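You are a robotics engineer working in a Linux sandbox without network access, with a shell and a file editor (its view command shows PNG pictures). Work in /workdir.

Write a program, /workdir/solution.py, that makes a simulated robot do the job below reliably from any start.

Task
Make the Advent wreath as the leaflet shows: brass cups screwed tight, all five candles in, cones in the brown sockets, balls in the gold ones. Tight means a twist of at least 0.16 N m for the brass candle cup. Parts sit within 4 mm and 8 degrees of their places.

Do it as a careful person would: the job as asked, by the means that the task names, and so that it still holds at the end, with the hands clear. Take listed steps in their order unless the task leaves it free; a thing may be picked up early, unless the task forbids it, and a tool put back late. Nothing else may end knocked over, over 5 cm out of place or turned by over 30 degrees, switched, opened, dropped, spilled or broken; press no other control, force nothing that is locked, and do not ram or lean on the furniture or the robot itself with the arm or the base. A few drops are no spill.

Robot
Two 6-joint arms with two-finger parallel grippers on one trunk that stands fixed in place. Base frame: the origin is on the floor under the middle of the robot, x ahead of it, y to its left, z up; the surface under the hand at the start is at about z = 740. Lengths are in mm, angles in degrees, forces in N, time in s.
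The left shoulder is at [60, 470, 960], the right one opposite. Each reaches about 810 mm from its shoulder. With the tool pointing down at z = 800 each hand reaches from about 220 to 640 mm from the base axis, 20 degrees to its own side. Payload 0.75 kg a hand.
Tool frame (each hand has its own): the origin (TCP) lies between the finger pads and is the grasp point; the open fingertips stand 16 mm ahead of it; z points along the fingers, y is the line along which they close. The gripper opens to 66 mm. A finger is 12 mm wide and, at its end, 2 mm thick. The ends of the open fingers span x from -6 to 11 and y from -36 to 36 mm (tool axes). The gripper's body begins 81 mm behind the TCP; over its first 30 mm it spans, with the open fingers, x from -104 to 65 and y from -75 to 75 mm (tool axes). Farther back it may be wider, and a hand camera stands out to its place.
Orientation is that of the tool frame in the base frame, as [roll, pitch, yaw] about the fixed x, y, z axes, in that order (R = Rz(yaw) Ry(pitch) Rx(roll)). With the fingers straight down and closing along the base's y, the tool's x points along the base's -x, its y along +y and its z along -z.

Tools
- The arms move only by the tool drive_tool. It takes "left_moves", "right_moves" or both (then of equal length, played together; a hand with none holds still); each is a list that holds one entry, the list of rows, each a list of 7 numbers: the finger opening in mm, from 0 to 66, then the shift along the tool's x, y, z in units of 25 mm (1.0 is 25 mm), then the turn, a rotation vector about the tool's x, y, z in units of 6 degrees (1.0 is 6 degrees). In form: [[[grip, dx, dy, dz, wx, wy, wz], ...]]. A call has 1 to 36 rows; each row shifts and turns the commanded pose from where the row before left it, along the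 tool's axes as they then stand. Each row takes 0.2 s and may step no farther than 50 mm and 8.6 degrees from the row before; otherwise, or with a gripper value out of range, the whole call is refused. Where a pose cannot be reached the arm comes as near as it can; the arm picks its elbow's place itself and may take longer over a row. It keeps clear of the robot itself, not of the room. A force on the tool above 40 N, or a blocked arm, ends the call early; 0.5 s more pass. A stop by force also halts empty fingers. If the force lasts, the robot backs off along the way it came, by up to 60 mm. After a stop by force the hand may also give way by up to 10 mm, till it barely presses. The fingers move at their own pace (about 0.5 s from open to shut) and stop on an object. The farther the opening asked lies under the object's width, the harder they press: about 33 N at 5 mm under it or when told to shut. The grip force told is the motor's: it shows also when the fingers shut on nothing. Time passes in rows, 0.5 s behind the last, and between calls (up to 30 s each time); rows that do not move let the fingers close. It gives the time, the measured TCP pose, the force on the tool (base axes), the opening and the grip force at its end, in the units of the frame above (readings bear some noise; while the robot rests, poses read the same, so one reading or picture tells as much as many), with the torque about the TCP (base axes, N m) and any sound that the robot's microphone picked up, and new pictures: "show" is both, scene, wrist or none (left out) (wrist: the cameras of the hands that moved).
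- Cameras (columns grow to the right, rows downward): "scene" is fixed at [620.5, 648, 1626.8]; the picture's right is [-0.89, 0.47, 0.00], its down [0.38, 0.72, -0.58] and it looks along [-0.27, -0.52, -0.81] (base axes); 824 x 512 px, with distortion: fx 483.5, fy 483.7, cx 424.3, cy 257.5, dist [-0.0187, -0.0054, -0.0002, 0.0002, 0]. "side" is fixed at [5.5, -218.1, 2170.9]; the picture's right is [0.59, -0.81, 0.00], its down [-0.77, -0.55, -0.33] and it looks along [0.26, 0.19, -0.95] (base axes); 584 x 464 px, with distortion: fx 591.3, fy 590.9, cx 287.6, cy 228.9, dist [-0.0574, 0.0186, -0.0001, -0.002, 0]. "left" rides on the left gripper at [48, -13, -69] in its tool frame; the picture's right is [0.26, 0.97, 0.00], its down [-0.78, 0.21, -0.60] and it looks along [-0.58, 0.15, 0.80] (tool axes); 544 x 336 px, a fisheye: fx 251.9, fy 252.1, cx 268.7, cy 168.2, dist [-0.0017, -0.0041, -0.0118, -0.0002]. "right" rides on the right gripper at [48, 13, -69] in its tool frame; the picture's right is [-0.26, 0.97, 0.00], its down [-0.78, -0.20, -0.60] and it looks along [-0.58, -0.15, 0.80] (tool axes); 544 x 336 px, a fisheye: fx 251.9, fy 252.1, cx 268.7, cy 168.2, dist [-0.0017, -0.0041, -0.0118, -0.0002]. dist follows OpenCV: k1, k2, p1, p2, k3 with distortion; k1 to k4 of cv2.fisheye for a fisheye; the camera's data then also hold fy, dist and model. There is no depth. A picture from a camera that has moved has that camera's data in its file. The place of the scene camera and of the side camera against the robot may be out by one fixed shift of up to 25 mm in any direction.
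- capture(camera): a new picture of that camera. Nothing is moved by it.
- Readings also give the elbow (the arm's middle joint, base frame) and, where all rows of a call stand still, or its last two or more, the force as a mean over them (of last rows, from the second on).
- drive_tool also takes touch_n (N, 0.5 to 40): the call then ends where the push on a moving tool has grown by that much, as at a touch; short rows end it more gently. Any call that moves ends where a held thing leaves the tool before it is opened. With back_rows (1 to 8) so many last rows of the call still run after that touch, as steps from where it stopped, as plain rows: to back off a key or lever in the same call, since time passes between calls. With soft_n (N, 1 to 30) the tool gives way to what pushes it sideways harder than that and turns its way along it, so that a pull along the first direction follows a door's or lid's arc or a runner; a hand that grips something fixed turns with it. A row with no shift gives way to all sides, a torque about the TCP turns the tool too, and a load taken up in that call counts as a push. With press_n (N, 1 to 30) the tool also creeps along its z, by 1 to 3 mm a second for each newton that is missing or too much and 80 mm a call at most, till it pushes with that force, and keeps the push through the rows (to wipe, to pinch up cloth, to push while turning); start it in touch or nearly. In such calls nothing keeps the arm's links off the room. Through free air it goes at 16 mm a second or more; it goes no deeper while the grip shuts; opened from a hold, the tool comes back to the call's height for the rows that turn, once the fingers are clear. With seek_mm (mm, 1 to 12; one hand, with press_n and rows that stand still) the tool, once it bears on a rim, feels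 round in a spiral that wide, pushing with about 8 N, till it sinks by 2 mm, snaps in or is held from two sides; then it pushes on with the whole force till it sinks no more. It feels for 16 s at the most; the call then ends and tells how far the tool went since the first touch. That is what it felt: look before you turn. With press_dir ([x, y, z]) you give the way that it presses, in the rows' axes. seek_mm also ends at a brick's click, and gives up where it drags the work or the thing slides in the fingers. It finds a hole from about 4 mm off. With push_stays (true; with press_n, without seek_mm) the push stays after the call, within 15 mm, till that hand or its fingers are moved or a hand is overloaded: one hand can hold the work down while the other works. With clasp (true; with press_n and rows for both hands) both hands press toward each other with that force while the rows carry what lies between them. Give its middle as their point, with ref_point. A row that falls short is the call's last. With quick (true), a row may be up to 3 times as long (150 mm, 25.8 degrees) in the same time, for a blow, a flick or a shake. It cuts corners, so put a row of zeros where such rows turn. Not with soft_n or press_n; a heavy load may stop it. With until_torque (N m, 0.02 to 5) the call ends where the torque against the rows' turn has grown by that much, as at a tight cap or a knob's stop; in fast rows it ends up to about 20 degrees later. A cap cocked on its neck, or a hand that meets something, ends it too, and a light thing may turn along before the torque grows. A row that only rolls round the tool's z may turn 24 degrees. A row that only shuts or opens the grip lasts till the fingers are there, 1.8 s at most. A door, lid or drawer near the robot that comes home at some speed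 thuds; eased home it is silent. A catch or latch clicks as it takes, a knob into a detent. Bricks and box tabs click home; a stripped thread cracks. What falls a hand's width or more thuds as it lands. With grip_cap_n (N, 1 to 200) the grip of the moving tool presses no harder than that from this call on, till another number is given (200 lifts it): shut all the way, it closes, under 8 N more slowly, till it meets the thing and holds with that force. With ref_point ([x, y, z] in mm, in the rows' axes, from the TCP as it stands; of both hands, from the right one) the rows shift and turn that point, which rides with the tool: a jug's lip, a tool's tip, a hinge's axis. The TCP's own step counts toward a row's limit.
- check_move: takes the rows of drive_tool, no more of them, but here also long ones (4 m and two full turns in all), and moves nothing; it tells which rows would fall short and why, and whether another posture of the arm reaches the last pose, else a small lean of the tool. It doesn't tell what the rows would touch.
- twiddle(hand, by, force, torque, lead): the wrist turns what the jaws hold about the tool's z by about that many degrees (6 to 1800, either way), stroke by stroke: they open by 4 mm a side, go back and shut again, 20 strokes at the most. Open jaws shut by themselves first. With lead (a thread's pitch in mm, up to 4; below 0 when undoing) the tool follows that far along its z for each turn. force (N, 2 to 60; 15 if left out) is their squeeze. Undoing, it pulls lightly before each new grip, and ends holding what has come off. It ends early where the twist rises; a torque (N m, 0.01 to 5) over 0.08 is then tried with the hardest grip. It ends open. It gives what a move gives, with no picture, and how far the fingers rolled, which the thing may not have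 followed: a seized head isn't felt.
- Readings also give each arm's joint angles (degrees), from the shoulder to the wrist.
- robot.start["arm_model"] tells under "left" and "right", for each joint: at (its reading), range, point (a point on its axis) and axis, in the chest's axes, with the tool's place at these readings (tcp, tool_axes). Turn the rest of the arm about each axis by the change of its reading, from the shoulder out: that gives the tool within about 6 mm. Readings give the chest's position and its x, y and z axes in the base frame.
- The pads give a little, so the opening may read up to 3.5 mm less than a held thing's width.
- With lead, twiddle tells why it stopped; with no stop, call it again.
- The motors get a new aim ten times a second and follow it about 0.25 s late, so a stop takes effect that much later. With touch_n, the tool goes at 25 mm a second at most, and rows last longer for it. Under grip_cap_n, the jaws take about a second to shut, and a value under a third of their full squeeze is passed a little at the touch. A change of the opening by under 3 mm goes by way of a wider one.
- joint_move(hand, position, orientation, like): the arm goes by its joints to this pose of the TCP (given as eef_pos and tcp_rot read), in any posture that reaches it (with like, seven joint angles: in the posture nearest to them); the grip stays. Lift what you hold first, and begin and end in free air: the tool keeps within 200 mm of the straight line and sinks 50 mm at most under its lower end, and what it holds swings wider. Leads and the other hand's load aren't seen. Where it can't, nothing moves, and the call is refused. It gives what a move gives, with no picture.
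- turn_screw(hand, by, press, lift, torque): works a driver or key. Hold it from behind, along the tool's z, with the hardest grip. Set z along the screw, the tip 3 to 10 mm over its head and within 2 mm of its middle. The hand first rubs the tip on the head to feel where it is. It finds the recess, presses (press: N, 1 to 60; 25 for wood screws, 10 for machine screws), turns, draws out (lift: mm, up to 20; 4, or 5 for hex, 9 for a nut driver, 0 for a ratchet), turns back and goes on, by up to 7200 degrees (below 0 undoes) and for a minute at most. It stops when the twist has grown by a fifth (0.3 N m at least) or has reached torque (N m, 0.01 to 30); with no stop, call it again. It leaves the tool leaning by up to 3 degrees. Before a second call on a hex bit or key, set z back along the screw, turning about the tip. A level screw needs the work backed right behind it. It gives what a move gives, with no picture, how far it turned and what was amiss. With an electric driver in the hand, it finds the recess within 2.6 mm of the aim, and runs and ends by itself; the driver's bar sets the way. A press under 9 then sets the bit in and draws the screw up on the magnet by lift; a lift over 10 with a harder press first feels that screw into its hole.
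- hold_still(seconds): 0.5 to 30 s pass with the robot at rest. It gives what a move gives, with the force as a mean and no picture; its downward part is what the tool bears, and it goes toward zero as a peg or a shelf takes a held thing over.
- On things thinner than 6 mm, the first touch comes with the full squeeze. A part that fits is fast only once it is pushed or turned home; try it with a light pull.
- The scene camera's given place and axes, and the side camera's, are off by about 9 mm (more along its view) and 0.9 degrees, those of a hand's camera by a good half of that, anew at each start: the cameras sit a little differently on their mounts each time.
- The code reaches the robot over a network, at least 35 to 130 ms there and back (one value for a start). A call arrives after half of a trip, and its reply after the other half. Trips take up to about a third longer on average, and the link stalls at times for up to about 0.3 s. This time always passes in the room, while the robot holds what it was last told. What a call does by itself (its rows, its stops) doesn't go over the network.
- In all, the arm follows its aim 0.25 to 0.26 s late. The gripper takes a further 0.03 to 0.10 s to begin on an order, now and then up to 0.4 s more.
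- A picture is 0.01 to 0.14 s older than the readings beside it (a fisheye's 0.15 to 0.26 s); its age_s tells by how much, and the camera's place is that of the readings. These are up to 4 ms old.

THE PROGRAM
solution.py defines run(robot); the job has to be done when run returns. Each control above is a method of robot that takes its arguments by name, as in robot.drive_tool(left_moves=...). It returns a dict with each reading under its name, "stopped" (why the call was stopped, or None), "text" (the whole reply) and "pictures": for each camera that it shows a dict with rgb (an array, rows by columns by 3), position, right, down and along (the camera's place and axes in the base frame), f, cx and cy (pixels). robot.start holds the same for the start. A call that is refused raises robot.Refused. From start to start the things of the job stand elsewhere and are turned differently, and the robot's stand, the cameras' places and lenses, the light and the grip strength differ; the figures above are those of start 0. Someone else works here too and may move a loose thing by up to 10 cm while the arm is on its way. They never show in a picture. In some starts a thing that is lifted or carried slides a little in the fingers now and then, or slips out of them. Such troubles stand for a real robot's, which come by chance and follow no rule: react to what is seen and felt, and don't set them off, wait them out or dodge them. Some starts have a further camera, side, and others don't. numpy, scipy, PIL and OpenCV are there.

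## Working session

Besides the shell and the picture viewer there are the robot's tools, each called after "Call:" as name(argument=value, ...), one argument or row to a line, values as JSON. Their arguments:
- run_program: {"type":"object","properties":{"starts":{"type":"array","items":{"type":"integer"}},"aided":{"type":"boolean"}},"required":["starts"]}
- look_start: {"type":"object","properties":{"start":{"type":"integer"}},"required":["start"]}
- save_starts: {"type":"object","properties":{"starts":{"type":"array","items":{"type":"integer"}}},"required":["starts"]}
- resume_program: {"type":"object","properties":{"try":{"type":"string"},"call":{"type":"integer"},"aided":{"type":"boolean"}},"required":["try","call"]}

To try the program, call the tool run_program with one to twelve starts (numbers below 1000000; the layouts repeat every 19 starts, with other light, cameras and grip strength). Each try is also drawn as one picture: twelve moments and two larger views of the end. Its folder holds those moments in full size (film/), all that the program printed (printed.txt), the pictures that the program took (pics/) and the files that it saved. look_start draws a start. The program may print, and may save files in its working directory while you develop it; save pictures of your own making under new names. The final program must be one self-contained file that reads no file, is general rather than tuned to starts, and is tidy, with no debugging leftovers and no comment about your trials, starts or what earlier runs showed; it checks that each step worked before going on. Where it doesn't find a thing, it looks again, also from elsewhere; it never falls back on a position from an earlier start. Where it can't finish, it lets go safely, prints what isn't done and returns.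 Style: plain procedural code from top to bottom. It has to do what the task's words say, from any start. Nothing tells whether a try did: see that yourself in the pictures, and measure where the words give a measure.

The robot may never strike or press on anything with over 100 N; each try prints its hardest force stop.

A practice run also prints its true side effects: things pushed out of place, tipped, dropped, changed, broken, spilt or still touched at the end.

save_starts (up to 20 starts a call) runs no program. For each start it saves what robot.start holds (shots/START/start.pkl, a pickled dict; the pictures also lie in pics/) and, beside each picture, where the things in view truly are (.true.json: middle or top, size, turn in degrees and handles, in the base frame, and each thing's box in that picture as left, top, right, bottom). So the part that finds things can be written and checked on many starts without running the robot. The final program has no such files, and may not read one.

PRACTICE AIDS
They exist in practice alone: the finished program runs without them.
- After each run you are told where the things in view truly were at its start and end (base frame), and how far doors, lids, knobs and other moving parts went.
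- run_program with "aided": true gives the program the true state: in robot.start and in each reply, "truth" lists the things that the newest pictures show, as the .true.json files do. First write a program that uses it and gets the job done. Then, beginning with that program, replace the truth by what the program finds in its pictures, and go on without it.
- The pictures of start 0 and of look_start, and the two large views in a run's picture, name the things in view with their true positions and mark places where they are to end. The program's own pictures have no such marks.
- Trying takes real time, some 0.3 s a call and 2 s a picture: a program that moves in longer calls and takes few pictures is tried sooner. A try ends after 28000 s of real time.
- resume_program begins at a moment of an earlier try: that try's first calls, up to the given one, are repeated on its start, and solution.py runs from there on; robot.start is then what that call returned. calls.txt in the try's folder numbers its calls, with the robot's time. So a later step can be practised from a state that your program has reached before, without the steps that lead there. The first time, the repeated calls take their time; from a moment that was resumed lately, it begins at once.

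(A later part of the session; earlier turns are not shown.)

Call:
run_program(
  starts=[215,300,301,302,304,306,307,308,309,310,316,317],
  aided=true,
)

```text
start 215: the program ran to its end; ended at 840 s after 539 calls; force stops 0; side effects: none; picture: runs/028_start215/film.png
truly, at the start (base frame, mm): fir wreath ring middle [352.0, -9.0, 759.0], turned -89.0 degrees; red candle middle [492.0, -261.0, 821.0], turned -98.0 degrees; pine cone pick middle [257.0, 513.0, 775.0], turned -157.0 degrees; gold ball pick middle [477.0, 511.0, 774.0], turned 92.0 degrees; red candle middle [484.0, -316.0, 821.0], turned -98.0 degrees; pine cone pick middle [344.0, 485.0, 775.0], turned 147.0 degrees; gold ball pick middle [292.0, 230.0, 773.0], turned -171.0 degrees; red candle middle [476.0, -372.0, 821.0], turned -98.0 degrees; pine cone pick middle [444.0, 186.0, 775.0], turned -91.0 degrees; gold ball pick middle [383.0, 194.0, 774.0], turned 31.0 degrees; red candle middle [469.0, -427.0, 821.0], turned -98.0 degrees; pine cone pick middle [597.0, 417.0, 775.0], turned 33.0 degrees; gold ball pick middle [481.0, 288.0, 774.0], turned -8.0 degrees; white pillar candle middle [366.0, -406.0, 790.0], turned -65.0 degrees; brass candle cup middle [393.0, -275.0, 758.0], turned -172.0 degrees; brass candle cup middle [216.0, -405.0, 758.0], turned -160.0 degrees
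truly, at the end (base frame, mm): fir wreath ring middle [359.0, -5.0, 759.0], turned -86.0 degrees; red candle middle [492.0, -261.0, 821.0], turned -98.0 degrees; pine cone pick middle [257.0, 513.0, 775.0], turned -157.0 degrees; gold ball pick middle [477.0, 511.0, 774.0], turned 92.0 degrees; red candle middle [484.0, -316.0, 821.0], turned -98.0 degrees; pine cone pick middle [344.0, 485.0, 775.0], turned 147.0 degrees; gold ball pick middle [292.0, 230.0, 773.0], turned -171.0 degrees; red candle middle [476.0, -372.0, 821.0], turned -98.0 degrees; pine cone pick middle [444.0, 186.0, 775.0], turned -91.0 degrees; gold ball pick middle [383.0, 194.0, 774.0], turned 31.0 degrees; red candle middle [469.0, -427.0, 821.0], turned -98.0 degrees; pine cone pick middle [597.0, 417.0, 775.0], turned 33.0 degrees; gold ball pick middle [481.0, 288.0, 774.0], turned -8.0 degrees; white pillar candle middle [359.0, -4.0, 801.0], turned -19.0 degrees; brass candle cup middle [451.0, -85.0, 780.0], turned 149.0 degrees; brass candle cup middle [439.0, 87.0, 780.0], turned -167.0 degrees
Not done: cones in the brown sockets (4 missing)
Not done: balls in the gold sockets (4 missing)
Not done: red candles in the cups (4 missing)

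start 300: the program ran to its end; ended at 1277 s after 935 calls; force stops 0; side effects: none; picture: runs/028_start300/film.png
truly, at the start (base frame, mm): fir wreath ring middle [375.0, -46.0, 759.0], turned -93.0 degrees; red candle middle [517.0, -302.0, 821.0], turned -90.0 degrees; pine cone pick middle [255.0, 403.0, 775.0], turned -84.0 degrees; gold ball pick middle [596.0, 192.0, 774.0], turned 98.0 degrees; red candle middle [518.0, -358.0, 821.0], turned -90.0 degrees; pine cone pick middle [529.0, 360.0, 775.0], turned 164.0 degrees; gold ball pick middle [501.0, 435.0, 773.0], turned 97.0 degrees; red candle middle [518.0, -414.0, 821.0], turned -90.0 degrees; pine cone pick middle [284.0, 175.0, 775.0], turned 45.0 degrees; gold ball pick middle [488.0, 164.0, 774.0], turned 31.0 degrees; red candle middle [518.0, -470.0, 821.0], turned -90.0 degrees; pine cone pick middle [378.0, 157.0, 775.0], turned -23.0 degrees; gold ball pick middle [537.0, 273.0, 774.0], turned -123.0 degrees; white pillar candle middle [347.0, -396.0, 790.0], turned -173.0 degrees; brass candle cup middle [397.0, -263.0, 758.0], turned -101.0 degrees; brass candle cup middle [617.0, -393.0, 758.0], turned 15.0 degrees
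truly, at the end (base frame, mm): fir wreath ring middle [374.0, -47.0, 759.0], turned -90.0 degrees; red candle middle [517.0, -302.0, 821.0], turned -90.0 degrees; pine cone pick middle [255.0, 403.0, 775.0], turned -84.0 degrees; gold ball pick middle [596.0, 192.0, 774.0], turned 98.0 degrees; red candle middle [518.0, -358.0, 821.0], turned -90.0 degrees; pine cone pick middle [529.0, 360.0, 775.0], turned 164.0 degrees; gold ball pick middle [501.0, 435.0, 773.0], turned 97.0 degrees; red candle middle [518.0, -414.0, 821.0], turned -90.0 degrees; pine cone pick middle [284.0, 175.0, 775.0], turned 45.0 degrees; gold ball pick middle [488.0, 164.0, 774.0], turned 31.0 degrees; red candle middle [518.0, -470.0, 821.0], turned -90.0 degrees; pine cone pick middle [378.0, 157.0, 775.0], turned -23.0 degrees; gold ball pick middle [537.0, 273.0, 774.0], turned -123.0 degrees; white pillar candle middle [374.0, -47.0, 801.0], turned -135.0 degrees; brass candle cup middle [287.0, 39.0, 780.0], turned -74.0 degrees; brass candle cup middle [461.0, -133.0, 780.0], turned 101.0 degrees
Trouble: a part slipped out of the right hand
Trouble: a part slipped out of the right hand
Trouble: the cup did not go into its place
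Trouble: a cup is not where it was thought to be
Not done: cones in the brown sockets (4 missing)
Not done: balls in the gold sockets (4 missing)
Not done: red candles in the cups (4 missing)

start 301: the program ran to its end; ended at 972 s after 637 calls; force stops 0; side effects: none; picture: runs/028_start301/film.png
truly, at the start (base frame, mm): fir wreath ring middle [427.0, -62.0, 759.0], turned -92.0 degrees; red candle middle [525.0, -294.0, 821.0], turned -93.0 degrees; pine cone pick middle [297.0, 155.0, 775.0], turned -175.0 degrees; gold ball pick middle [414.0, 149.0, 774.0], turned 21.0 degrees; red candle middle [522.0, -350.0, 821.0], turned -93.0 degrees; pine cone pick middle [502.0, 153.0, 775.0], turned -51.0 degrees; gold ball pick middle [618.0, 285.0, 773.0], turned 178.0 degrees; red candle middle [518.0, -406.0, 821.0], turned -93.0 degrees; pine cone pick middle [419.0, 422.0, 775.0], turned -113.0 degrees; gold ball pick middle [598.0, 158.0, 774.0], turned -100.0 degrees; red candle middle [515.0, -462.0, 821.0], turned -93.0 degrees; pine cone pick middle [297.0, 433.0, 775.0], turned 92.0 degrees; gold ball pick middle [495.0, 405.0, 774.0], turned 21.0 degrees; white pillar candle middle [430.0, -307.0, 790.0], turned -14.0 degrees; brass candle cup middle [293.0, -437.0, 758.0], turned -146.0 degrees; brass candle cup middle [245.0, -363.0, 758.0], turned 56.0 degrees
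truly, at the end (base frame, mm): fir wreath ring middle [432.0, -57.0, 759.0], turned -76.0 degrees; red candle middle [525.0, -294.0, 821.0], turned -93.0 degrees; pine cone pick middle [297.0, 155.0, 775.0], turned -175.0 degrees; gold ball pick middle [414.0, 149.0, 774.0], turned 21.0 degrees; red candle middle [522.0, -350.0, 821.0], turned -93.0 degrees; pine cone pick middle [502.0, 153.0, 775.0], turned -51.0 degrees; gold ball pick middle [618.0, 285.0, 773.0], turned 178.0 degrees; red candle middle [518.0, -406.0, 821.0], turned -93.0 degrees; pine cone pick middle [419.0, 422.0, 775.0], turned -113.0 degrees; gold ball pick middle [598.0, 158.0, 774.0], turned -100.0 degrees; red candle middle [515.0, -462.0, 821.0], turned -93.0 degrees; pine cone pick middle [297.0, 433.0, 775.0], turned 92.0 degrees; gold ball pick middle [495.0, 405.0, 774.0], turned 21.0 degrees; white pillar candle middle [432.0, -57.0, 801.0], turned 10.0 degrees; brass candle cup middle [328.0, 6.0, 780.0], turned -151.0 degrees; brass candle cup middle [537.0, -119.0, 780.0], turned -35.0 degrees
Not done: cones in the brown sockets (4 missing)
Not done: balls in the gold sockets (4 missing)
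Not done: red candles in the cups (4 missing)

start 302: the program ran to its end; ended at 956 s after 626 calls; force stops 0; side effects: none; picture: runs/028_start302/film.png
truly, at the start (base frame, mm): fir wreath ring middle [439.0, -51.0, 759.0], turned -91.0 degrees; red candle middle [525.0, -271.0, 821.0], turned -90.0 degrees; pine cone pick middle [484.0, 210.0, 775.0], turned -121.0 degrees; gold ball pick middle [224.0, 193.0, 774.0], turned 97.0 degrees; red candle middle [525.0, -327.0, 821.0], turned -90.0 degrees; pine cone pick middle [402.0, 173.0, 775.0], turned -23.0 degrees; gold ball pick middle [662.0, 300.0, 773.0], turned 78.0 degrees; red candle middle [525.0, -383.0, 821.0], turned -90.0 degrees; pine cone pick middle [580.0, 168.0, 775.0], turned 95.0 degrees; gold ball pick middle [396.0, 409.0, 774.0], turned 47.0 degrees; red candle middle [525.0, -439.0, 821.0], turned -90.0 degrees; pine cone pick middle [330.0, 451.0, 775.0], turned 107.0 degrees; gold ball pick middle [586.0, 246.0, 774.0], turned -122.0 degrees; white pillar candle middle [402.0, -498.0, 790.0], turned -7.0 degrees; brass candle cup middle [355.0, -272.0, 758.0], turned 70.0 degrees; brass candle cup middle [281.0, -308.0, 758.0], turned -143.0 degrees
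truly, at the end (base frame, mm): fir wreath ring middle [437.0, -49.0, 759.0], turned -80.0 degrees; red candle middle [525.0, -271.0, 821.0], turned -90.0 degrees; pine cone pick middle [484.0, 210.0, 775.0], turned -121.0 degrees; gold ball pick middle [224.0, 193.0, 774.0], turned 97.0 degrees; red candle middle [525.0, -327.0, 821.0], turned -90.0 degrees; pine cone pick middle [402.0, 173.0, 775.0], turned -23.0 degrees; gold ball pick middle [662.0, 300.0, 773.0], turned 78.0 degrees; red candle middle [525.0, -383.0, 821.0], turned -90.0 degrees; pine cone pick middle [580.0, 168.0, 775.0], turned 95.0 degrees; gold ball pick middle [396.0, 409.0, 774.0], turned 47.0 degrees; red candle middle [525.0, -439.0, 821.0], turned -90.0 degrees; pine cone pick middle [330.0, 451.0, 775.0], turned 107.0 degrees; gold ball pick middle [586.0, 246.0, 774.0], turned -122.0 degrees; white pillar candle middle [437.0, -49.0, 801.0], turned 45.0 degrees; brass candle cup middle [337.0, 20.0, 780.0], turned -3.0 degrees; brass candle cup middle [537.0, -119.0, 780.0], turned 87.0 degrees
Not done: cones in the brown sockets (4 missing)
Not done: balls in the gold sockets (4 missing)
Not done: red candles in the cups (4 missing)

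start 304: the program crashed; ended at 701 s after 490 calls; force stops 0; side effects: none; picture: runs/028_start304/film.png
truly, at the start (base frame, mm): fir wreath ring middle [392.0, 12.0, 759.0], turned -179.0 degrees; red candle middle [484.0, -238.0, 821.0], turned -89.0 degrees; pine cone pick middle [226.0, 222.0, 775.0], turned 143.0 degrees; gold ball pick middle [571.0, 417.0, 774.0], turned 174.0 degrees; red candle middle [484.0, -294.0, 821.0], turned -89.0 degrees; pine cone pick middle [267.0, 460.0, 775.0], turned 140.0 degrees; gold ball pick middle [470.0, 220.0, 773.0], turned 137.0 degrees; red candle middle [485.0, -350.0, 821.0], turned -89.0 degrees; pine cone pick middle [430.0, 461.0, 775.0], turned 76.0 degrees; gold ball pick middle [491.0, 511.0, 774.0], turned 16.0 degrees; red candle middle [485.0, -406.0, 821.0], turned -89.0 degrees; pine cone pick middle [351.0, 249.0, 775.0], turned -166.0 degrees; gold ball pick middle [586.0, 323.0, 774.0], turned 10.0 degrees; white pillar candle middle [379.0, -416.0, 790.0], turned 177.0 degrees; brass candle cup middle [407.0, -284.0, 758.0], turned 174.0 degrees; brass candle cup middle [213.0, -312.0, 758.0], turned 160.0 degrees
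truly, at the end (base frame, mm): fir wreath ring middle [399.0, 4.0, 759.0], turned -57.0 degrees; red candle middle [484.0, -238.0, 821.0], turned -89.0 degrees; pine cone pick middle [226.0, 222.0, 775.0], turned 143.0 degrees; gold ball pick middle [571.0, 417.0, 774.0], turned 174.0 degrees; red candle middle [484.0, -294.0, 821.0], turned -89.0 degrees; pine cone pick middle [267.0, 460.0, 775.0], turned 140.0 degrees; gold ball pick middle [470.0, 220.0, 773.0], turned 137.0 degrees; red candle middle [485.0, -350.0, 821.0], turned -89.0 degrees; pine cone pick middle [430.0, 461.0, 775.0], turned 76.0 degrees; gold ball pick middle [491.0, 511.0, 774.0], turned 16.0 degrees; red candle middle [485.0, -406.0, 821.0], turned -89.0 degrees; pine cone pick middle [351.0, 249.0, 775.0], turned -166.0 degrees; gold ball pick middle [586.0, 323.0, 774.0], turned 10.0 degrees; white pillar candle middle [379.0, -416.0, 790.0], turned 177.0 degrees; brass candle cup middle [518.0, -21.0, 780.0], turned -167.0 degrees; brass candle cup middle [213.0, -312.0, 758.0], turned 160.0 degrees
Trouble: a part slipped out of the right hand
Trouble: a part slipped out of the left hand
Trouble: the right hand was stopped: out of reach
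Trouble: the left hand has no clear way to [ 280.   50. 1000.]
Traceback (most recent call last):
  File "solution.py", line 2306, in run
    _run(Spy(robot))
    ~~~~^^^^^^^^^^^^
  File "solution.py", line 2192, in _run
    assemble()
    ~~~~~~~~^^
  File "solution.py", line 2159, in assemble
    recover(trouble)
    ~~~~~~~^^^^^^^^^
  File "solution.py", line 2134, in recover
    survey()
    ~~~~~~^^
  File "solution.py", line 1191, in survey
    travel(hand, np.array([x + dx, s * (y + dy), 1000.0]), pointing(s * (yaw + turn), pitch), OPEN)
    ~~~~~~^^^^^^^^^^^^^^^^^^^^^^^^^^^^^^^^^^^^^^^^^^^^^^^^^^^^^^^^^^^^^^^^^^^^^^^^^^^^^^^^^^^^^^^^^
  File "solution.py", line 1314, in travel
    margin, path = max(ways, key=lambda way: way[0])
                   ~~~^^^^^^^^^^^^^^^^^^^^^^^^^^^^^^
ValueError: max() iterable argument is empty

start 306: the program ran to its end; ended at 1100 s after 725 calls; force stops 0; side effects: none; picture: runs/028_start306/film.png
truly, at the start (base frame, mm): fir wreath ring middle [426.0, -64.0, 759.0], turned -91.0 degrees; red candle middle [503.0, -277.0, 821.0], turned -85.0 degrees; pine cone pick middle [404.0, 160.0, 775.0], turned -141.0 degrees; gold ball pick middle [427.0, 407.0, 774.0], turned -91.0 degrees; red candle middle [508.0, -333.0, 821.0], turned -85.0 degrees; pine cone pick middle [536.0, 272.0, 775.0], turned -176.0 degrees; gold ball pick middle [571.0, 153.0, 773.0], turned 131.0 degrees; red candle middle [513.0, -389.0, 821.0], turned -85.0 degrees; pine cone pick middle [593.0, 298.0, 775.0], turned 10.0 degrees; gold ball pick middle [304.0, 212.0, 773.0], turned -105.0 degrees; red candle middle [518.0, -445.0, 821.0], turned -85.0 degrees; pine cone pick middle [506.0, 349.0, 775.0], turned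 179.0 degrees; gold ball pick middle [491.0, 162.0, 774.0], turned -74.0 degrees; white pillar candle middle [667.0, -452.0, 790.0], turned -30.0 degrees; brass candle cup middle [342.0, -311.0, 758.0], turned -165.0 degrees; brass candle cup middle [356.0, -524.0, 758.0], turned 45.0 degrees
truly, at the end (base frame, mm): fir wreath ring middle [434.0, -67.0, 759.0], turned -75.0 degrees; red candle middle [503.0, -277.0, 821.0], turned -85.0 degrees; pine cone pick middle [404.0, 160.0, 775.0], turned -141.0 degrees; gold ball pick middle [427.0, 407.0, 774.0], turned -91.0 degrees; red candle middle [508.0, -333.0, 821.0], turned -85.0 degrees; pine cone pick middle [536.0, 272.0, 775.0], turned -176.0 degrees; gold ball pick middle [571.0, 153.0, 773.0], turned 131.0 degrees; red candle middle [513.0, -389.0, 821.0], turned -85.0 degrees; pine cone pick middle [593.0, 298.0, 775.0], turned 10.0 degrees; gold ball pick middle [304.0, 212.0, 773.0], turned -105.0 degrees; red candle middle [518.0, -445.0, 821.0], turned -85.0 degrees; pine cone pick middle [506.0, 349.0, 775.0], turned 179.0 degrees; gold ball pick middle [491.0, 162.0, 774.0], turned -74.0 degrees; white pillar candle middle [434.0, -66.0, 801.0], turned 15.0 degrees; brass candle cup middle [328.0, -7.0, 780.0], turned -140.0 degrees; brass candle cup middle [494.0, 39.0, 780.0], turned -93.0 degrees
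Trouble: a part slipped out of the right hand
Trouble: a part slipped out of the right hand
Trouble: a cup is not where it was thought to be
Not done: cones in the brown sockets (4 missing)
Not done: balls in the gold sockets (4 missing)
Not done: red candles in the cups (4 missing)

start 307: the program ran to its end; ended at 1052 s after 707 calls; force stops 0; side effects: none; picture: runs/028_start307/film.png
truly, at the start (base frame, mm): fir wreath ring middle [426.0, -67.0, 759.0], turned -91.0 degrees; red candle middle [522.0, -272.0, 821.0], turned -88.0 degrees; pine cone pick middle [656.0, 313.0, 775.0], turned -60.0 degrees; gold ball pick middle [568.0, 160.0, 774.0], turned -44.0 degrees; red candle middle [523.0, -328.0, 821.0], turned -88.0 degrees; pine cone pick middle [464.0, 143.0, 775.0], turned 12.0 degrees; gold ball pick middle [293.0, 160.0, 773.0], turned -133.0 degrees; red candle middle [525.0, -384.0, 821.0], turned -88.0 degrees; pine cone pick middle [296.0, 450.0, 775.0], turned -17.0 degrees; gold ball pick middle [682.0, 238.0, 774.0], turned 5.0 degrees; red candle middle [527.0, -440.0, 821.0], turned -88.0 degrees; pine cone pick middle [578.0, 302.0, 775.0], turned -41.0 degrees; gold ball pick middle [275.0, 385.0, 774.0], turned 180.0 degrees; white pillar candle middle [610.0, -386.0, 790.0], turned 49.0 degrees; brass candle cup middle [347.0, -437.0, 758.0], turned -7.0 degrees; brass candle cup middle [417.0, -362.0, 758.0], turned -137.0 degrees
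truly, at the end (base frame, mm): fir wreath ring middle [427.0, -66.0, 759.0], turned -75.0 degrees; red candle middle [520.0, -272.0, 821.0], turned -88.0 degrees; pine cone pick middle [656.0, 313.0, 775.0], turned -60.0 degrees; gold ball pick middle [568.0, 160.0, 774.0], turned -44.0 degrees; red candle middle [522.0, -328.0, 821.0], turned -88.0 degrees; pine cone pick middle [464.0, 143.0, 775.0], turned 12.0 degrees; gold ball pick middle [293.0, 160.0, 773.0], turned -133.0 degrees; red candle middle [525.0, -384.0, 821.0], turned -88.0 degrees; pine cone pick middle [296.0, 450.0, 775.0], turned -17.0 degrees; gold ball pick middle [682.0, 238.0, 774.0], turned 5.0 degrees; red candle middle [527.0, -440.0, 821.0], turned -88.0 degrees; pine cone pick middle [578.0, 302.0, 775.0], turned -41.0 degrees; gold ball pick middle [275.0, 385.0, 774.0], turned 180.0 degrees; white pillar candle middle [426.0, -66.0, 801.0], turned 164.0 degrees; brass candle cup middle [366.0, -172.0, 780.0], turned 51.0 degrees; brass candle cup middle [321.0, -5.0, 780.0], turned -132.0 degrees
Trouble: a part slipped out of the right hand
Not done: cones in the brown sockets (4 missing)
Not done: balls in the gold sockets (4 missing)
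Not done: red candles in the cups (4 missing)

start 308: the program ran to its end; ended at 1047 s after 722 calls; force stops 0; side effects: none; picture: runs/028_start308/film.png
truly, at the start (base frame, mm): fir wreath ring middle [409.0, -50.0, 759.0], turned -88.0 degrees; red candle middle [516.0, -271.0, 821.0], turned -89.0 degrees; pine cone pick middle [628.0, 382.0, 775.0], turned -143.0 degrees; gold ball pick middle [346.0, 409.0, 774.0], turned -84.0 degrees; red candle middle [517.0, -327.0, 821.0], turned -89.0 degrees; pine cone pick middle [321.0, 180.0, 775.0], turned -87.0 degrees; gold ball pick middle [592.0, 208.0, 773.0], turned -127.0 degrees; red candle middle [518.0, -383.0, 821.0], turned -89.0 degrees; pine cone pick middle [229.0, 353.0, 775.0], turned 110.0 degrees; gold ball pick middle [650.0, 303.0, 774.0], turned -72.0 degrees; red candle middle [519.0, -439.0, 821.0], turned -89.0 degrees; pine cone pick middle [510.0, 167.0, 775.0], turned 1.0 degrees; gold ball pick middle [505.0, 240.0, 779.0], turned -90.0 degrees; white pillar candle middle [397.0, -422.0, 790.0], turned -47.0 degrees; brass candle cup middle [276.0, -478.0, 758.0], turned -30.0 degrees; brass candle cup middle [613.0, -323.0, 758.0], turned 150.0 degrees
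truly, at the end (base frame, mm): fir wreath ring middle [412.0, -50.0, 759.0], turned -80.0 degrees; red candle middle [516.0, -271.0, 821.0], turned -89.0 degrees; pine cone pick middle [628.0, 382.0, 775.0], turned -143.0 degrees; gold ball pick middle [346.0, 409.0, 774.0], turned -84.0 degrees; red candle middle [517.0, -327.0, 821.0], turned -89.0 degrees; pine cone pick middle [321.0, 180.0, 775.0], turned -87.0 degrees; gold ball pick middle [592.0, 208.0, 773.0], turned -127.0 degrees; red candle middle [518.0, -383.0, 821.0], turned -89.0 degrees; pine cone pick middle [229.0, 353.0, 775.0], turned 110.0 degrees; gold ball pick middle [650.0, 303.0, 774.0], turned -72.0 degrees; red candle middle [519.0, -439.0, 821.0], turned -89.0 degrees; pine cone pick middle [510.0, 167.0, 775.0], turned 1.0 degrees; gold ball pick middle [505.0, 240.0, 779.0], turned -90.0 degrees; white pillar candle middle [411.0, -51.0, 801.0], turned -6.0 degrees; brass candle cup middle [482.0, 49.0, 780.0], turned 149.0 degrees; brass candle cup middle [341.0, -150.0, 780.0], turned -160.0 degrees
Trouble: a part slipped out of the right hand
Trouble: a part slipped out of the right hand
Trouble: a part slipped out of the right hand
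Not done: cones in the brown sockets (4 missing)
Not done: balls in the gold sockets (4 missing)
Not done: red candles in the cups (4 missing)

start 309: the program ran to its end; ended at 1154 s after 748 calls; force stops 0; side effects: none; picture: runs/028_start309/film.png
truly, at the start (base frame, mm): fir wreath ring middle [408.0, -99.0, 759.0], turned -93.0 degrees; red candle middle [523.0, -326.0, 821.0], turned -90.0 degrees; pine cone pick middle [522.0, 344.0, 775.0], turned -93.0 degrees; gold ball pick middle [453.0, 329.0, 774.0], turned -2.0 degrees; red candle middle [524.0, -382.0, 821.0], turned -90.0 degrees; pine cone pick middle [380.0, 110.0, 775.0], turned -4.0 degrees; gold ball pick middle [317.0, 132.0, 753.0], turned 64.0 degrees; red candle middle [524.0, -438.0, 821.0], turned -90.0 degrees; pine cone pick middle [339.0, 391.0, 775.0], turned 122.0 degrees; gold ball pick middle [602.0, 151.0, 774.0], turned 135.0 degrees; red candle middle [524.0, -494.0, 821.0], turned -90.0 degrees; pine cone pick middle [328.0, 330.0, 775.0], turned 87.0 degrees; gold ball pick middle [612.0, 260.0, 774.0], turned 6.0 degrees; white pillar candle middle [288.0, -610.0, 790.0], turned 62.0 degrees; brass candle cup middle [314.0, -317.0, 758.0], turned 107.0 degrees; brass candle cup middle [398.0, -604.0, 758.0], turned -92.0 degrees
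truly, at the end (base frame, mm): fir wreath ring middle [414.0, -91.0, 759.0], turned -77.0 degrees; red candle middle [523.0, -326.0, 821.0], turned -90.0 degrees; pine cone pick middle [522.0, 344.0, 775.0], turned -93.0 degrees; gold ball pick middle [453.0, 329.0, 774.0], turned -2.0 degrees; red candle middle [524.0, -382.0, 821.0], turned -90.0 degrees; pine cone pick middle [380.0, 110.0, 775.0], turned -4.0 degrees; gold ball pick middle [317.0, 132.0, 753.0], turned 64.0 degrees; red candle middle [524.0, -438.0, 821.0], turned -90.0 degrees; pine cone pick middle [339.0, 391.0, 775.0], turned 122.0 degrees; gold ball pick middle [602.0, 151.0, 774.0], turned 135.0 degrees; red candle middle [524.0, -494.0, 821.0], turned -90.0 degrees; pine cone pick middle [328.0, 330.0, 775.0], turned 87.0 degrees; gold ball pick middle [612.0, 260.0, 774.0], turned 6.0 degrees; white pillar candle middle [414.0, -91.0, 801.0], turned 139.0 degrees; brass candle cup middle [478.0, 13.0, 780.0], turned -82.0 degrees; brass candle cup middle [310.0, -27.0, 780.0], turned 8.0 degrees
Trouble: a cup is not where it was thought to be
Trouble: a cup is not where it was thought to be
Trouble: a part slipped out of the right hand
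Trouble: a part slipped out of the right hand
Not done: cones in the brown sockets (4 missing)
Not done: balls in the gold sockets (4 missing)
Not done: red candles in the cups (4 missing)

start 310: the program crashed; ended at 736 s after 511 calls; force stops 0; side effects: none; picture: runs/028_start310/film.png
truly, at the start (base frame, mm): fir wreath ring middle [352.0, -9.0, 759.0], turned -89.0 degrees; red candle middle [492.0, -261.0, 821.0], turned -98.0 degrees; pine cone pick middle [257.0, 513.0, 775.0], turned -157.0 degrees; gold ball pick middle [477.0, 511.0, 774.0], turned 92.0 degrees; red candle middle [484.0, -316.0, 821.0], turned -98.0 degrees; pine cone pick middle [344.0, 485.0, 775.0], turned 147.0 degrees; gold ball pick middle [292.0, 230.0, 773.0], turned -171.0 degrees; red candle middle [476.0, -372.0, 821.0], turned -98.0 degrees; pine cone pick middle [444.0, 186.0, 775.0], turned -91.0 degrees; gold ball pick middle [383.0, 194.0, 774.0], turned 31.0 degrees; red candle middle [469.0, -427.0, 821.0], turned -98.0 degrees; pine cone pick middle [597.0, 417.0, 775.0], turned 33.0 degrees; gold ball pick middle [481.0, 288.0, 774.0], turned -8.0 degrees; white pillar candle middle [366.0, -406.0, 790.0], turned -65.0 degrees; brass candle cup middle [393.0, -275.0, 758.0], turned -172.0 degrees; brass candle cup middle [216.0, -405.0, 758.0], turned -160.0 degrees
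truly, at the end (base frame, mm): fir wreath ring middle [352.0, -7.0, 759.0], turned -90.0 degrees; red candle middle [492.0, -261.0, 821.0], turned -98.0 degrees; pine cone pick middle [257.0, 513.0, 775.0], turned -157.0 degrees; gold ball pick middle [477.0, 511.0, 774.0], turned 92.0 degrees; red candle middle [484.0, -316.0, 821.0], turned -98.0 degrees; pine cone pick middle [344.0, 485.0, 775.0], turned 147.0 degrees; gold ball pick middle [292.0, 230.0, 773.0], turned -171.0 degrees; red candle middle [476.0, -372.0, 821.0], turned -98.0 degrees; pine cone pick middle [444.0, 186.0, 775.0], turned -91.0 degrees; gold ball pick middle [383.0, 194.0, 774.0], turned 31.0 degrees; red candle middle [469.0, -427.0, 821.0], turned -98.0 degrees; pine cone pick middle [597.0, 417.0, 775.0], turned 33.0 degrees; gold ball pick middle [481.0, 288.0, 774.0], turned -8.0 degrees; white pillar candle middle [366.0, -406.0, 790.0], turned -65.0 degrees; brass candle cup middle [438.0, -94.0, 780.0], turned -151.0 degrees; brass candle cup middle [216.0, -405.0, 758.0], turned -160.0 degrees
Trouble: a part slipped out of the right hand
Trouble: a part slipped out of the right hand
Trouble: a cup is not where it was thought to be
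Trouble: the right hand was stopped: stopped in row 20 (left hand): the arm was blocked (arm near the other arm); the commanded pose is now the measured one
Trouble: the left hand has no clear way to [ 260.   70. 1000.]
Traceback (most recent call last):
  File "solution.py", line 2306, in run
    _run(Spy(robot))
    ~~~~^^^^^^^^^^^^
  File "solution.py", line 2192, in _run
    assemble()
    ~~~~~~~~^^
  File "solution.py", line 2159, in assemble
    recover(trouble)
    ~~~~~~~^^^^^^^^^
  File "solution.py", line 2134, in recover
    survey()
    ~~~~~~^^
  File "solution.py", line 1191, in survey
    travel(hand, np.array([x + dx, s * (y + dy), 1000.0]), pointing(s * (yaw + turn), pitch), OPEN)
    ~~~~~~^^^^^^^^^^^^^^^^^^^^^^^^^^^^^^^^^^^^^^^^^^^^^^^^^^^^^^^^^^^^^^^^^^^^^^^^^^^^^^^^^^^^^^^^^
  File "solution.py", line 1314, in travel
    margin, path = max(ways, key=lambda way: way[0])
                   ~~~^^^^^^^^^^^^^^^^^^^^^^^^^^^^^^
ValueError: max() iterable argument is empty

start 316: the program ran to its end; ended at 1210 s after 805 calls; force stops 0; side effects: none; picture: runs/028_start316/film.png
truly, at the start (base frame, mm): fir wreath ring middle [435.0, -65.0, 759.0], turned -88.0 degrees; red candle middle [525.0, -320.0, 821.0], turned -85.0 degrees; pine cone pick middle [590.0, 358.0, 775.0], turned -74.0 degrees; gold ball pick middle [270.0, 138.0, 774.0], turned 172.0 degrees; red candle middle [530.0, -376.0, 821.0], turned -85.0 degrees; pine cone pick middle [381.0, 426.0, 775.0], turned 40.0 degrees; gold ball pick middle [530.0, 144.0, 773.0], turned 170.0 degrees; red candle middle [534.0, -432.0, 821.0], turned -85.0 degrees; pine cone pick middle [649.0, 250.0, 775.0], turned 12.0 degrees; gold ball pick middle [301.0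, 421.0, 774.0], turned -14.0 degrees; red candle middle [539.0, -488.0, 821.0], turned -85.0 degrees; pine cone pick middle [653.0, 327.0, 775.0], turned -136.0 degrees; gold ball pick middle [353.0, 161.0, 774.0], turned -138.0 degrees; white pillar candle middle [302.0, -492.0, 790.0], turned 26.0 degrees; brass candle cup middle [428.0, -455.0, 758.0], turned -61.0 degrees; brass candle cup middle [395.0, -282.0, 758.0], turned -84.0 degrees
truly, at the end (base frame, mm): fir wreath ring middle [441.0, -56.0, 759.0], turned -71.0 degrees; red candle middle [525.0, -320.0, 821.0], turned -85.0 degrees; pine cone pick middle [590.0, 358.0, 775.0], turned -74.0 degrees; gold ball pick middle [270.0, 138.0, 774.0], turned 172.0 degrees; red candle middle [530.0, -376.0, 821.0], turned -85.0 degrees; pine cone pick middle [381.0, 426.0, 775.0], turned 40.0 degrees; gold ball pick middle [530.0, 144.0, 773.0], turned 170.0 degrees; red candle middle [534.0, -432.0, 821.0], turned -85.0 degrees; pine cone pick middle [649.0, 250.0, 775.0], turned 12.0 degrees; gold ball pick middle [301.0, 421.0, 774.0], turned -14.0 degrees; red candle middle [539.0, -488.0, 821.0], turned -85.0 degrees; pine cone pick middle [653.0, 327.0, 775.0], turned -136.0 degrees; gold ball pick middle [353.0, 161.0, 774.0], turned -138.0 degrees; white pillar candle middle [441.0, -56.0, 801.0], turned 51.0 degrees; brass candle cup middle [551.0, -110.0, 780.0], turned -19.0 degrees; brass candle cup middle [331.0, -3.0, 780.0], turned -44.0 degrees
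Trouble: a part slipped out of the right hand
Trouble: a part slipped out of the right hand
Trouble: a part slipped out of the right hand
Not done: cones in the brown sockets (4 missing)
Not done: balls in the gold sockets (4 missing)
Not done: red candles in the cups (4 missing)

start 317: the program ran to its end; ended at 1248 s after 914 calls; force stops 0; side effects: none; picture: runs/028_start317/film.png
truly, at the start (base frame, mm): fir wreath ring middle [386.0, -63.0, 759.0], turned -92.0 degrees; red candle middle [526.0, -273.0, 821.0], turned -81.0 degrees; pine cone pick middle [288.0, 158.0, 775.0], turned -29.0 degrees; gold ball pick middle [386.0, 418.0, 774.0], turned 90.0 degrees; red candle middle [535.0, -329.0, 821.0], turned -81.0 degrees; pine cone pick middle [575.0, 423.0, 775.0], turned -137.0 degrees; gold ball pick middle [571.0, 264.0, 773.0], turned 87.0 degrees; red candle middle [543.0, -384.0, 821.0], turned -81.0 degrees; pine cone pick middle [579.0, 197.0, 775.0], turned -130.0 degrees; gold ball pick middle [467.0, 427.0, 774.0], turned -29.0 degrees; red candle middle [551.0, -439.0, 821.0], turned -81.0 degrees; pine cone pick middle [449.0, 148.0, 775.0], turned -10.0 degrees; gold ball pick middle [348.0, 149.0, 774.0], turned 93.0 degrees; white pillar candle middle [332.0, -401.0, 790.0], turned 76.0 degrees; brass candle cup middle [309.0, -589.0, 758.0], turned -29.0 degrees; brass candle cup middle [412.0, -393.0, 758.0], turned 88.0 degrees
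truly, at the end (base frame, mm): fir wreath ring middle [389.0, -63.0, 759.0], turned -81.0 degrees; red candle middle [526.0, -273.0, 821.0], turned -81.0 degrees; pine cone pick middle [288.0, 158.0, 775.0], turned -29.0 degrees; gold ball pick middle [386.0, 418.0, 774.0], turned 90.0 degrees; red candle middle [535.0, -329.0, 821.0], turned -81.0 degrees; pine cone pick middle [575.0, 423.0, 775.0], turned -137.0 degrees; gold ball pick middle [571.0, 264.0, 773.0], turned 87.0 degrees; red candle middle [543.0, -384.0, 821.0], turned -81.0 degrees; pine cone pick middle [579.0, 197.0, 775.0], turned -130.0 degrees; gold ball pick middle [467.0, 427.0, 774.0], turned -29.0 degrees; red candle middle [551.0, -439.0, 821.0], turned -81.0 degrees; pine cone pick middle [449.0, 148.0, 775.0], turned -10.0 degrees; gold ball pick middle [348.0, 149.0, 774.0], turned 93.0 degrees; white pillar candle middle [390.0, -63.0, 801.0], turned 113.0 degrees; brass candle cup middle [317.0, -161.0, 780.0], turned 84.0 degrees; brass candle cup middle [291.0, 9.0, 780.0], turned -160.0 degrees
Trouble: the cup did not go into its place
Not done: cones in the brown sockets (4 missing)
Not done: balls in the gold sockets (4 missing)
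Not done: red candles in the cups (4 missing)
```

```bash
cd /workdir/runs; for s in 304 310; do echo == $s; grep -vE "follow|miss|survey$|seated\?|  lower|stroke|landmarks|part (candle|cone|ball|pillar)| box |leaflet|quarters" 028_start$s/debug.txt | tail -32 | cut -c1-210; done
```

```text
== 304
c369 t563 #88 right ring [n112 s0.87 p[390.3  11.6 740.2] sp[0.2 0.3 0.5]] [-0.07  0.03  0.19]
c369 t563 #88 placed cup [n85 s0.93 p[477.2 -74.2 763.2] sp[0.4 0.2 1. ]] [-0.08 -0.    1.15] 1.25 [('fir wr', [392.0, 12.0, 759.0], 180.0, 0, [740.0, 778.0])]
c369 t563  ring turn -0.86 120.00 [('fir wr', [392.0, 12.0, 759.0], 180.0, 0, [740.0, 778.0])]
c373 t570 #89 right ring [n356 s0.87 p[390.5  11.7 740.3] sp[0.1 0.1 0.2]] [ 0.02  0.16 -0.04]
c376 t573 #90 right ring [n335 s0.85 p[389.4  11.2 740.3] sp[0.1 0.1 0.1]] [-0.13  0.29 -0.06]
c389 t583  dish 315.19 4 [ 0.    2.2  -1.2   0.05 -0.04  0.  ] [-0.48 -1.05  0.79]
c390 t588  turned 60.00 65.50 [-1.8   0.1  -0.6  -0.21 -0.28 -0.55] [ 3.45 -3.1   0.94]
c394 t591 #91 right ring [n377 s0.90 p[391.6   8.1 739.9] sp[0.1 0.1 0.1]] [ 0.05  0.14 63.15]
c394 t591  ring turn 62.10 57.04 [('fir wr', [393.0, 8.0, 759.0], -117.0, 0, [740.0, 778.0])]
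c397 t596 #92 right ring [n379 s0.91 p[391.9   8.3 740.5] sp[0.1 0.1 0.2]] [ 0.11 -0.03 63.19]
c400 t599 #93 right ring [n342 s0.84 p[391.8   8.3 740.3] sp[0.1 0.1 0.1]] [ 0.1  -0.03 63.19]
c413 t610  dish 288.15 0 [-4.8  -6.9   2.4  -0.09  0.   -0.03] [-0.28  0.2   0.89]
c414 t614  turned 57.04 65.50 [-6.   -8.8   1.8   0.17  0.   -0.49] [ 4.02 -2.53  1.1 ]
c418 t618 #94 right ring [n360 s0.88 p[396.7   4.9 740. ] sp[0.1 0.1 0.2]] [  0.12   0.03 123.35]
c418 t618  ring turn 122.29 -3.16 [('fir wr', [398.0, 5.0, 759.0], -57.0, 0, [740.0, 778.0])]
c419 t625  pick left cup [357.95 434.88 739.83] [0. 0. 1.] None 0
c422 t629 #95 left locate cup [n104 s0.90 p[358.7 435.6 742.2] sp[0.3 0.1 0.5]] [357.95 434.88 739.83] [-0.  0.  1.]
c426 t632 #96 left locate cup [n156 s0.97 p[358.3 435.9 742. ] sp[0.2 0.1 0.3]] [358.7  435.65 742.24] [-0.01 -0.    1.  ]
c428 t634     gripped 27.60 21.90
c431 t636 #97 left held cup [n88 s0.92 p[359.3 432.9 787.2] sp[0.5 0.2 0.7]] [88, 81]  [-0.82  0.   36.02] [-0.77  0.35 35.91] [ 0.02 -0.   -1.  ] 27.60
c431 t636  place left cup 2
c434 t641 #98 left held cup [n91 s0.94 p[283.6   2.1 803.3] sp[0.1 0.1 0.1]] [91, 93, 94]  [-0.77  0.35 35.91] [-0.77  0.35 35.91] [ 0.02 -0.   -1.  ] 27.60
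c434 t641 #98 left ring [n255 s0.87 p[396.3   5.3 739.7] sp[0.2 0.1 0.2]] [ -0.09  -0.14 123.46]
c438 t645 #99 left held cup [n88 s0.91 p[275.7  29.4 778.2] sp[0.1 0.1 0.1]] [88, 91, 91]  [-0.77  0.35 35.91] [-0.77  0.35 35.91] [ 0.02 -0.   -1.  ] 27.60
c438 t645 #99 left ring [n211 s0.88 p[396.7   5.7 740. ] sp[0.3 0.1 0.2]] [ -0.03  -0.13 123.45]
c448 t652 #100 left held cup [n80 s0.83 p[276.8  29.7 765.6] sp[0.1 0.1 0.1]] [80, 79, 82]  [-0.77  0.35 35.91] [-0.77  0.35 35.91] [ 0.02 -0.   -1.  ] 27.60
c448 t652  try cup [-0.25 -0.36 -4.89]
c453 t656 #101 left ring [n334 s0.82 p[397.1   5.1 739.9] sp[0.1 0.1 0.2]] [ -0.12  -0.26 123.5 ]
c453 t656 #101 placed cup [n99 s0.92 p[277.3  29.5 765.8] sp[0.3 0.2 0.8]] [-0.46  0.18  0.81] 0.65 [('fir wr', [399.0, 4.0, 759.0], -57.0, 0, [740.0, 778.0])]
c454 t661  TROUBLE the right hand was stopped: out of reach
c460 t667     tight way -26.81 10 -10.81
c460 t667  TROUBLE the left hand has no clear way to [ 280.   50. 1000.]
== 310
c377 t544  pick left cup [266.09 111.35 783.54] [-0.   -0.97 -0.25] None 86
c380 t571 #90 left locate cup [n28 s0.16 p[263.7 106.9 782.9] sp[0.4 0.5 1.7]] [266.09 111.35 783.54] [ 0.04 -0.96 -0.26]
c380 t571     otherwise [n50 s0.54 p[268.1 114.2 738. ] sp[0.4 0.4 1.4]] [-0. -0.  1.] [n32 s0.29 p[259.6 110.5 761.4] sp[0.4 0.5 2.1]] [ 0.89  0.39 -0.26] [n15 s0.11 p[249.6  80.6 773.4] sp[0.4 0.7 1.9]] [ 0.5
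c380 t571  TROUBLE a cup is not where it was thought to be
c428 t628  find ring [n1116 s0.77 p[357.  -12.3 740.7] sp[0.1 0.1 0.3]] [-0.03 -0.07 -0.76]
c428 t628  part cup [ 217.11 -410.16  739.51] [0. 0. 1.] 0.74 0.80
c428 t628  part cup [267.57 103.7  760.35] [0. 0. 1.] 0.78 0.66
c428 t628 #104 surveyed
c428 t628  pick left cup [267.57 103.7  760.35] [0. 0. 1.] None 0
c431 t652 #105 left locate cup [n62 s0.58 p[267.3 104.8 762.2] sp[0.3 0.3 0.9]] [267.57 103.7  760.35] [-0.  0.  1.]
c431 t652     otherwise [n62 s0.58 p[267.2 104.9 762.1] sp[0.3 0.3 0.9]] [-0.  0.  1.] [n54 s0.41 p[266.4 114.  782.5] sp[0.3 0.3 0.8]] [-0.05 -0.95 -0.31] [n39 s0.39 p[265.2 105.3 793.5] sp[0.6 0.5 1.5]] [ 0.0
c434 t654 #106 left locate cup [n89 s0.58 p[266.7 105.6 760.5] sp[0.2 0.2 0.4]] [267.32 104.8  762.15] [0.   0.01 1.  ]
c435 t656     gripped 28.20 33.30
c436 t657  set down [540. 200. 740.] [0. 0. 1.]
c439 t662 #107 left held cup [n60 s0.65 p[537.9 201.1 774.7] sp[0.5 0.1 0.8]] [60, 60]  [-0.93  0.   35.61] [-2.35  0.25 36.37] [ 0.07 -0.01 -1.  ] 28.20
c446 t668  pick left cup [540. 200. 740.] [0. 0. 1.] None 0
c449 t671 #108 left locate cup [n99 s0.93 p[539.5 200.3 740.6] sp[0.3 0.1 0.6]] [540. 200. 740.] [-0. -0.  1.]
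c452 t674 #109 left locate cup [n146 s0.99 p[539.3 200.5 740.5] sp[0.2 0.1 0.3]] [539.45 200.25 740.59] [-0.01  0.    1.  ]
c454 t676     gripped 27.70 33.10
c457 t678 #110 left held cup [n76 s0.82 p[541.  199.4 786.6] sp[0.5 0.1 0.8]] [76, 81]  [-0.45  0.   33.72] [-0.69  0.05 33.88] [ 0.02 -0.01 -1.  ] 27.70
c457 t678  place left cup 5
c460 t682 #111 left held cup [n61 s0.66 p[284.1  51.5 804. ] sp[0.1 0.1 0.1]] [61, 64, 67]  [-0.69  0.05 33.88] [-0.69  0.05 33.88] [ 0.02 -0.01 -1.  ] 27.70
c460 t682 #111 left ring [n242 s0.89 p[356.7 -12.  739.8] sp[0.1 0.1 0.2]] [ 0.   -0.11 -0.67]
c464 t686 #112 left held cup [n85 s0.91 p[272.2  74.8 777.8] sp[0.1 0.1 0.1]] [85, 84, 86]  [-0.69  0.05 33.88] [-0.69  0.05 33.88] [ 0.02 -0.01 -1.  ] 27.70
c464 t686 #112 left ring [n137 s0.85 p[356.7 -11.6 739.6] sp[0.3 0.2 0.3]] [-0.02 -0.04 -0.67]
c469 t689 #113 left held cup [n73 s0.78 p[271.5  76.3 764.8] sp[0.1 0.1 0.1]] [73, 80, 81]  [-0.69  0.05 33.88] [-0.69  0.05 33.88] [ 0.02 -0.01 -1.  ] 27.70
c469 t689  try cup [ 0.05  0.59 -5.19]
c474 t694 #114 left ring [n258 s0.81 p[356.7 -11.6 739.8] sp[0.2 0.2 0.3]] [ 0.05 -0.06 -0.76]
c474 t694 #114 placed cup [n105 s0.99 p[271.4  75.7 766.5] sp[0.2 0.2 0.8]] [-0.3   0.18  1.53] 0.78 [('fir wr', [352.0, -7.0, 759.0], -90.0, 0, [740.0, 778.0])]
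c475 t698  TROUBLE the right hand was stopped: stopped in row 20 (left hand): the arm was blocked (arm near the other arm); the commanded pose is now the measured one
c481 t704     tight way -26.59 10 -9.08
c481 t704  TROUBLE the left hand has no clear way to [ 260.   70. 1000.]
```

```bash
cd /workdir/runs; for s in 304 310; do echo == $s; tail -16 028_start$s/replies.txt | cut -c1-330; done
```

```text
== 304
c466 t672.8 joint_move right {'position': [207.0208569051001, -142.86562011339166, 1225.9531634455996], 'like': [66.1, 8.6, 0.0, 46.9, -0.2, 121.2, -4.4], 'orientation': [-179.3925259454743, 4.6009735101789975, -109.68253255251916]} pos[207.5, -139.3, 1218.2] F[-0.8, -1.7, -3.3] T[0.06, -0.01, -0.04] g63.9/0.0  
c467 t674.8 drive_tool left {'left_moves': 7} pos[260.8, 68.5, 998.8] F[2.9, -6.3, 0.6] T[0.07, -0.01, -0.01] g64.7/0.0  
c468 t675.7 drive_tool left {'left_moves': 2} pos[261.0, 68.7, 998.5] F[1.6, -2.7, 0.6] T[0.03, 0.04, -0.02] g64.7/0.1  
c470 t677.2 drive_tool left {'left_moves': 4} pos[230.0, 145.9, 999.5] F[1.6, -3.8, 1.1] T[0.01, 0.03, -0.03] g64.7/0.0  
c471 t678.2 drive_tool left {'left_moves': 2} pos[229.5, 146.0, 999.7] F[0.1, -0.6, -1.0] T[0.03, -0.04, 0.03] g64.7/0.1  
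c473 t680.8 drive_tool left {'left_moves': 10} pos[252.2, 188.3, 996.6] F[-2.9, 3.0, -1.1] T[0.02, -0.06, -0.03] g64.7/0.1  
c474 t681.8 drive_tool left {'left_moves': 2} pos[252.1, 188.3, 996.7] F[-0.6, 0.2, -0.4] T[0.0, -0.02, 0.01] g64.7/0.0  
c476 t685.5 drive_tool left {'left_moves': 15} pos[372.1, 350.5, 998.8] F[2.6, -1.2, 0.8] T[0.06, -0.02, 0.02] g64.7/0.1  
c477 t686.5 drive_tool left {'left_moves': 2} pos[372.8, 351.1, 998.7] F[2.3, 0.3, -0.8] T[0.06, 0.0, -0.04] g64.7/0.0  
c479 t690.3 drive_tool left {'left_moves': 15} pos[421.6, 471.0, 995.8] F[-3.4, -0.8, -0.7] T[0.04, 0.0, -0.09] g64.7/0.1  
c480 t691.2 drive_tool left {'left_moves': 2} pos[422.0, 470.6, 995.0] F[3.2, 0.5, 0.7] T[0.02, 0.01, 0.02] g64.7/0.1  
c482 t694.8 drive_tool left {'left_moves': 14} pos[292.8, 419.7, 998.6] F[3.4, -0.2, 0.5] T[0.02, 0.03, 0.08] g64.7/0.1  
c483 t695.7 drive_tool left {'left_moves': 2} pos[293.2, 419.2, 998.8] F[0.0, -0.8, 1.0] T[0.03, 0.03, 0.0] g64.7/0.0  
c485 t697.6 drive_tool left {'left_moves': 6} pos[233.1, 459.2, 999.5] F[3.1, -0.3, 1.4] T[0.03, -0.04, -0.02] g64.7/0.0  
c486 t698.5 drive_tool left {'left_moves': 2} pos[232.6, 458.5, 999.4] F[-0.9, 1.0, -0.7] T[-0.01, -0.06, -0.01] g64.7/0.1  
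c488 t701.0 drive_tool left {'left_moves': 9} pos[252.7, 400.0, 1028.8] F[0.1, 0.5, -1.9] T[0.0, 0.03, 0.04] g64.7/0.1  
== 310
c487 t710.5 joint_move right {'position': [196.27084495054874, -87.87641373995737, 1214.559151177475], 'like': [68.3, 17.6, 0.0, 36.2, 4.8, 120.6, 4.4], 'orientation': [175.5124732715148, 6.634885059790902, -113.70013957056192]} pos[196.9, -85.5, 1206.3] F[-2.1, -4.2, -4.8] T[0.05, 0.0, 0.06] g63.7/0.1  ['head pan, tilt: [6.2, 5
c488 t712.4 drive_tool left {'left_moves': 7} pos[291.1, 44.4, 1000.1] F[-2.8, 5.8, -1.9] T[-0.03, -0.05, 0.07] g63.8/0.0  ['head pan, tilt: [6.2, 51.7]', 'stops so far: 1']
c489 t713.4 drive_tool left {'left_moves': 2} pos[291.2, 44.3, 1000.6] F[-2.4, 3.1, -2.1] T[-0.04, -0.05, 0.03] g63.8/0.0  ['head pan, tilt: [6.2, 51.7]', 'stops so far: 1']
c491 t715.1 drive_tool left {'left_moves': 5} pos[257.8, 122.3, 998.0] F[2.8, -4.2, 1.1] T[0.04, 0.01, -0.02] g63.8/0.0  ['head pan, tilt: [6.2, 51.7]', 'stops so far: 1']
c492 t716.0 drive_tool left {'left_moves': 2} pos[257.8, 122.4, 997.6] F[-0.8, 1.7, -0.4] T[0.07, -0.02, 0.0] g63.8/0.0  ['head pan, tilt: [6.2, 51.7]', 'stops so far: 1']
c494 t718.0 drive_tool left {'left_moves': 6} pos[277.0, 163.0, 1000.6] F[-2.0, 3.4, -0.9] T[-0.05, -0.07, 0.0] g63.8/0.2  ['head pan, tilt: [6.2, 51.7]', 'stops so far: 1']
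c495 t718.9 drive_tool left {'left_moves': 2} pos[276.8, 162.6, 1000.6] F[0.3, -0.8, -0.4] T[0.07, -0.01, 0.06] g63.8/0.0  ['head pan, tilt: [6.2, 51.7]', 'stops so far: 1']
c497 t722.6 drive_tool left {'left_moves': 15} pos[389.5, 318.6, 998.3] F[4.1, -2.4, 1.0] T[0.03, 0.05, 0.06] g63.8/0.1  ['head pan, tilt: [6.2, 51.7]', 'stops so far: 1']
c498 t723.6 drive_tool left {'left_moves': 2} pos[389.3, 318.7, 998.7] F[-1.5, -0.1, -0.5] T[-0.05, -0.05, 0.03] g63.8/0.1  ['head pan, tilt: [6.2, 51.7]', 'stops so far: 1']
c500 t727.2 drive_tool left {'left_moves': 15} pos[439.1, 436.3, 1005.5] F[-6.0, 0.4, -0.9] T[0.03, -0.04, -0.04] g63.8/0.1  ['head pan, tilt: [6.2, 51.7]', 'stops so far: 1']
c501 t728.2 drive_tool left {'left_moves': 2} pos[438.8, 436.0, 1005.6] F[1.4, -1.7, -1.3] T[0.01, 0.08, 0.07] g63.8/0.0  ['head pan, tilt: [6.2, 51.7]', 'stops so far: 1']
c503 t730.4 drive_tool left {'left_moves': 8} pos[306.8, 384.4, 1000.7] F[2.5, -0.7, 0.9] T[0.01, 0.03, 0.04] g63.8/0.0  ['head pan, tilt: [6.2, 51.7]', 'stops so far: 1']
c504 t731.4 drive_tool left {'left_moves': 2} pos[306.9, 384.7, 1000.6] F[1.2, -0.8, -0.1] T[0.01, 0.06, 0.01] g63.8/0.1  ['head pan, tilt: [6.2, 51.7]', 'stops so far: 1']
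c506 t733.1 drive_tool left {'left_moves': 5} pos[245.9, 423.3, 1000.5] F[3.0, 0.0, 0.0] T[0.02, -0.07, -0.08] g63.8/0.0  ['head pan, tilt: [6.2, 51.7]', 'stops so far: 1']
c507 t734.0 drive_tool left {'left_moves': 2} pos[246.6, 423.8, 1000.4] F[1.2, -1.6, 1.5] T[0.0, 0.07, 0.01] g63.8/0.0  ['head pan, tilt: [6.2, 51.7]', 'stops so far: 1']
c509 t735.5 drive_tool left {'left_moves': 4} pos[235.8, 403.7, 1027.9] F[1.7, 0.0, 2.6] T[0.04, 0.05, -0.05] g63.8/0.0  ['head pan, tilt: [6.2, 51.7]', 'stops so far: 1']
```

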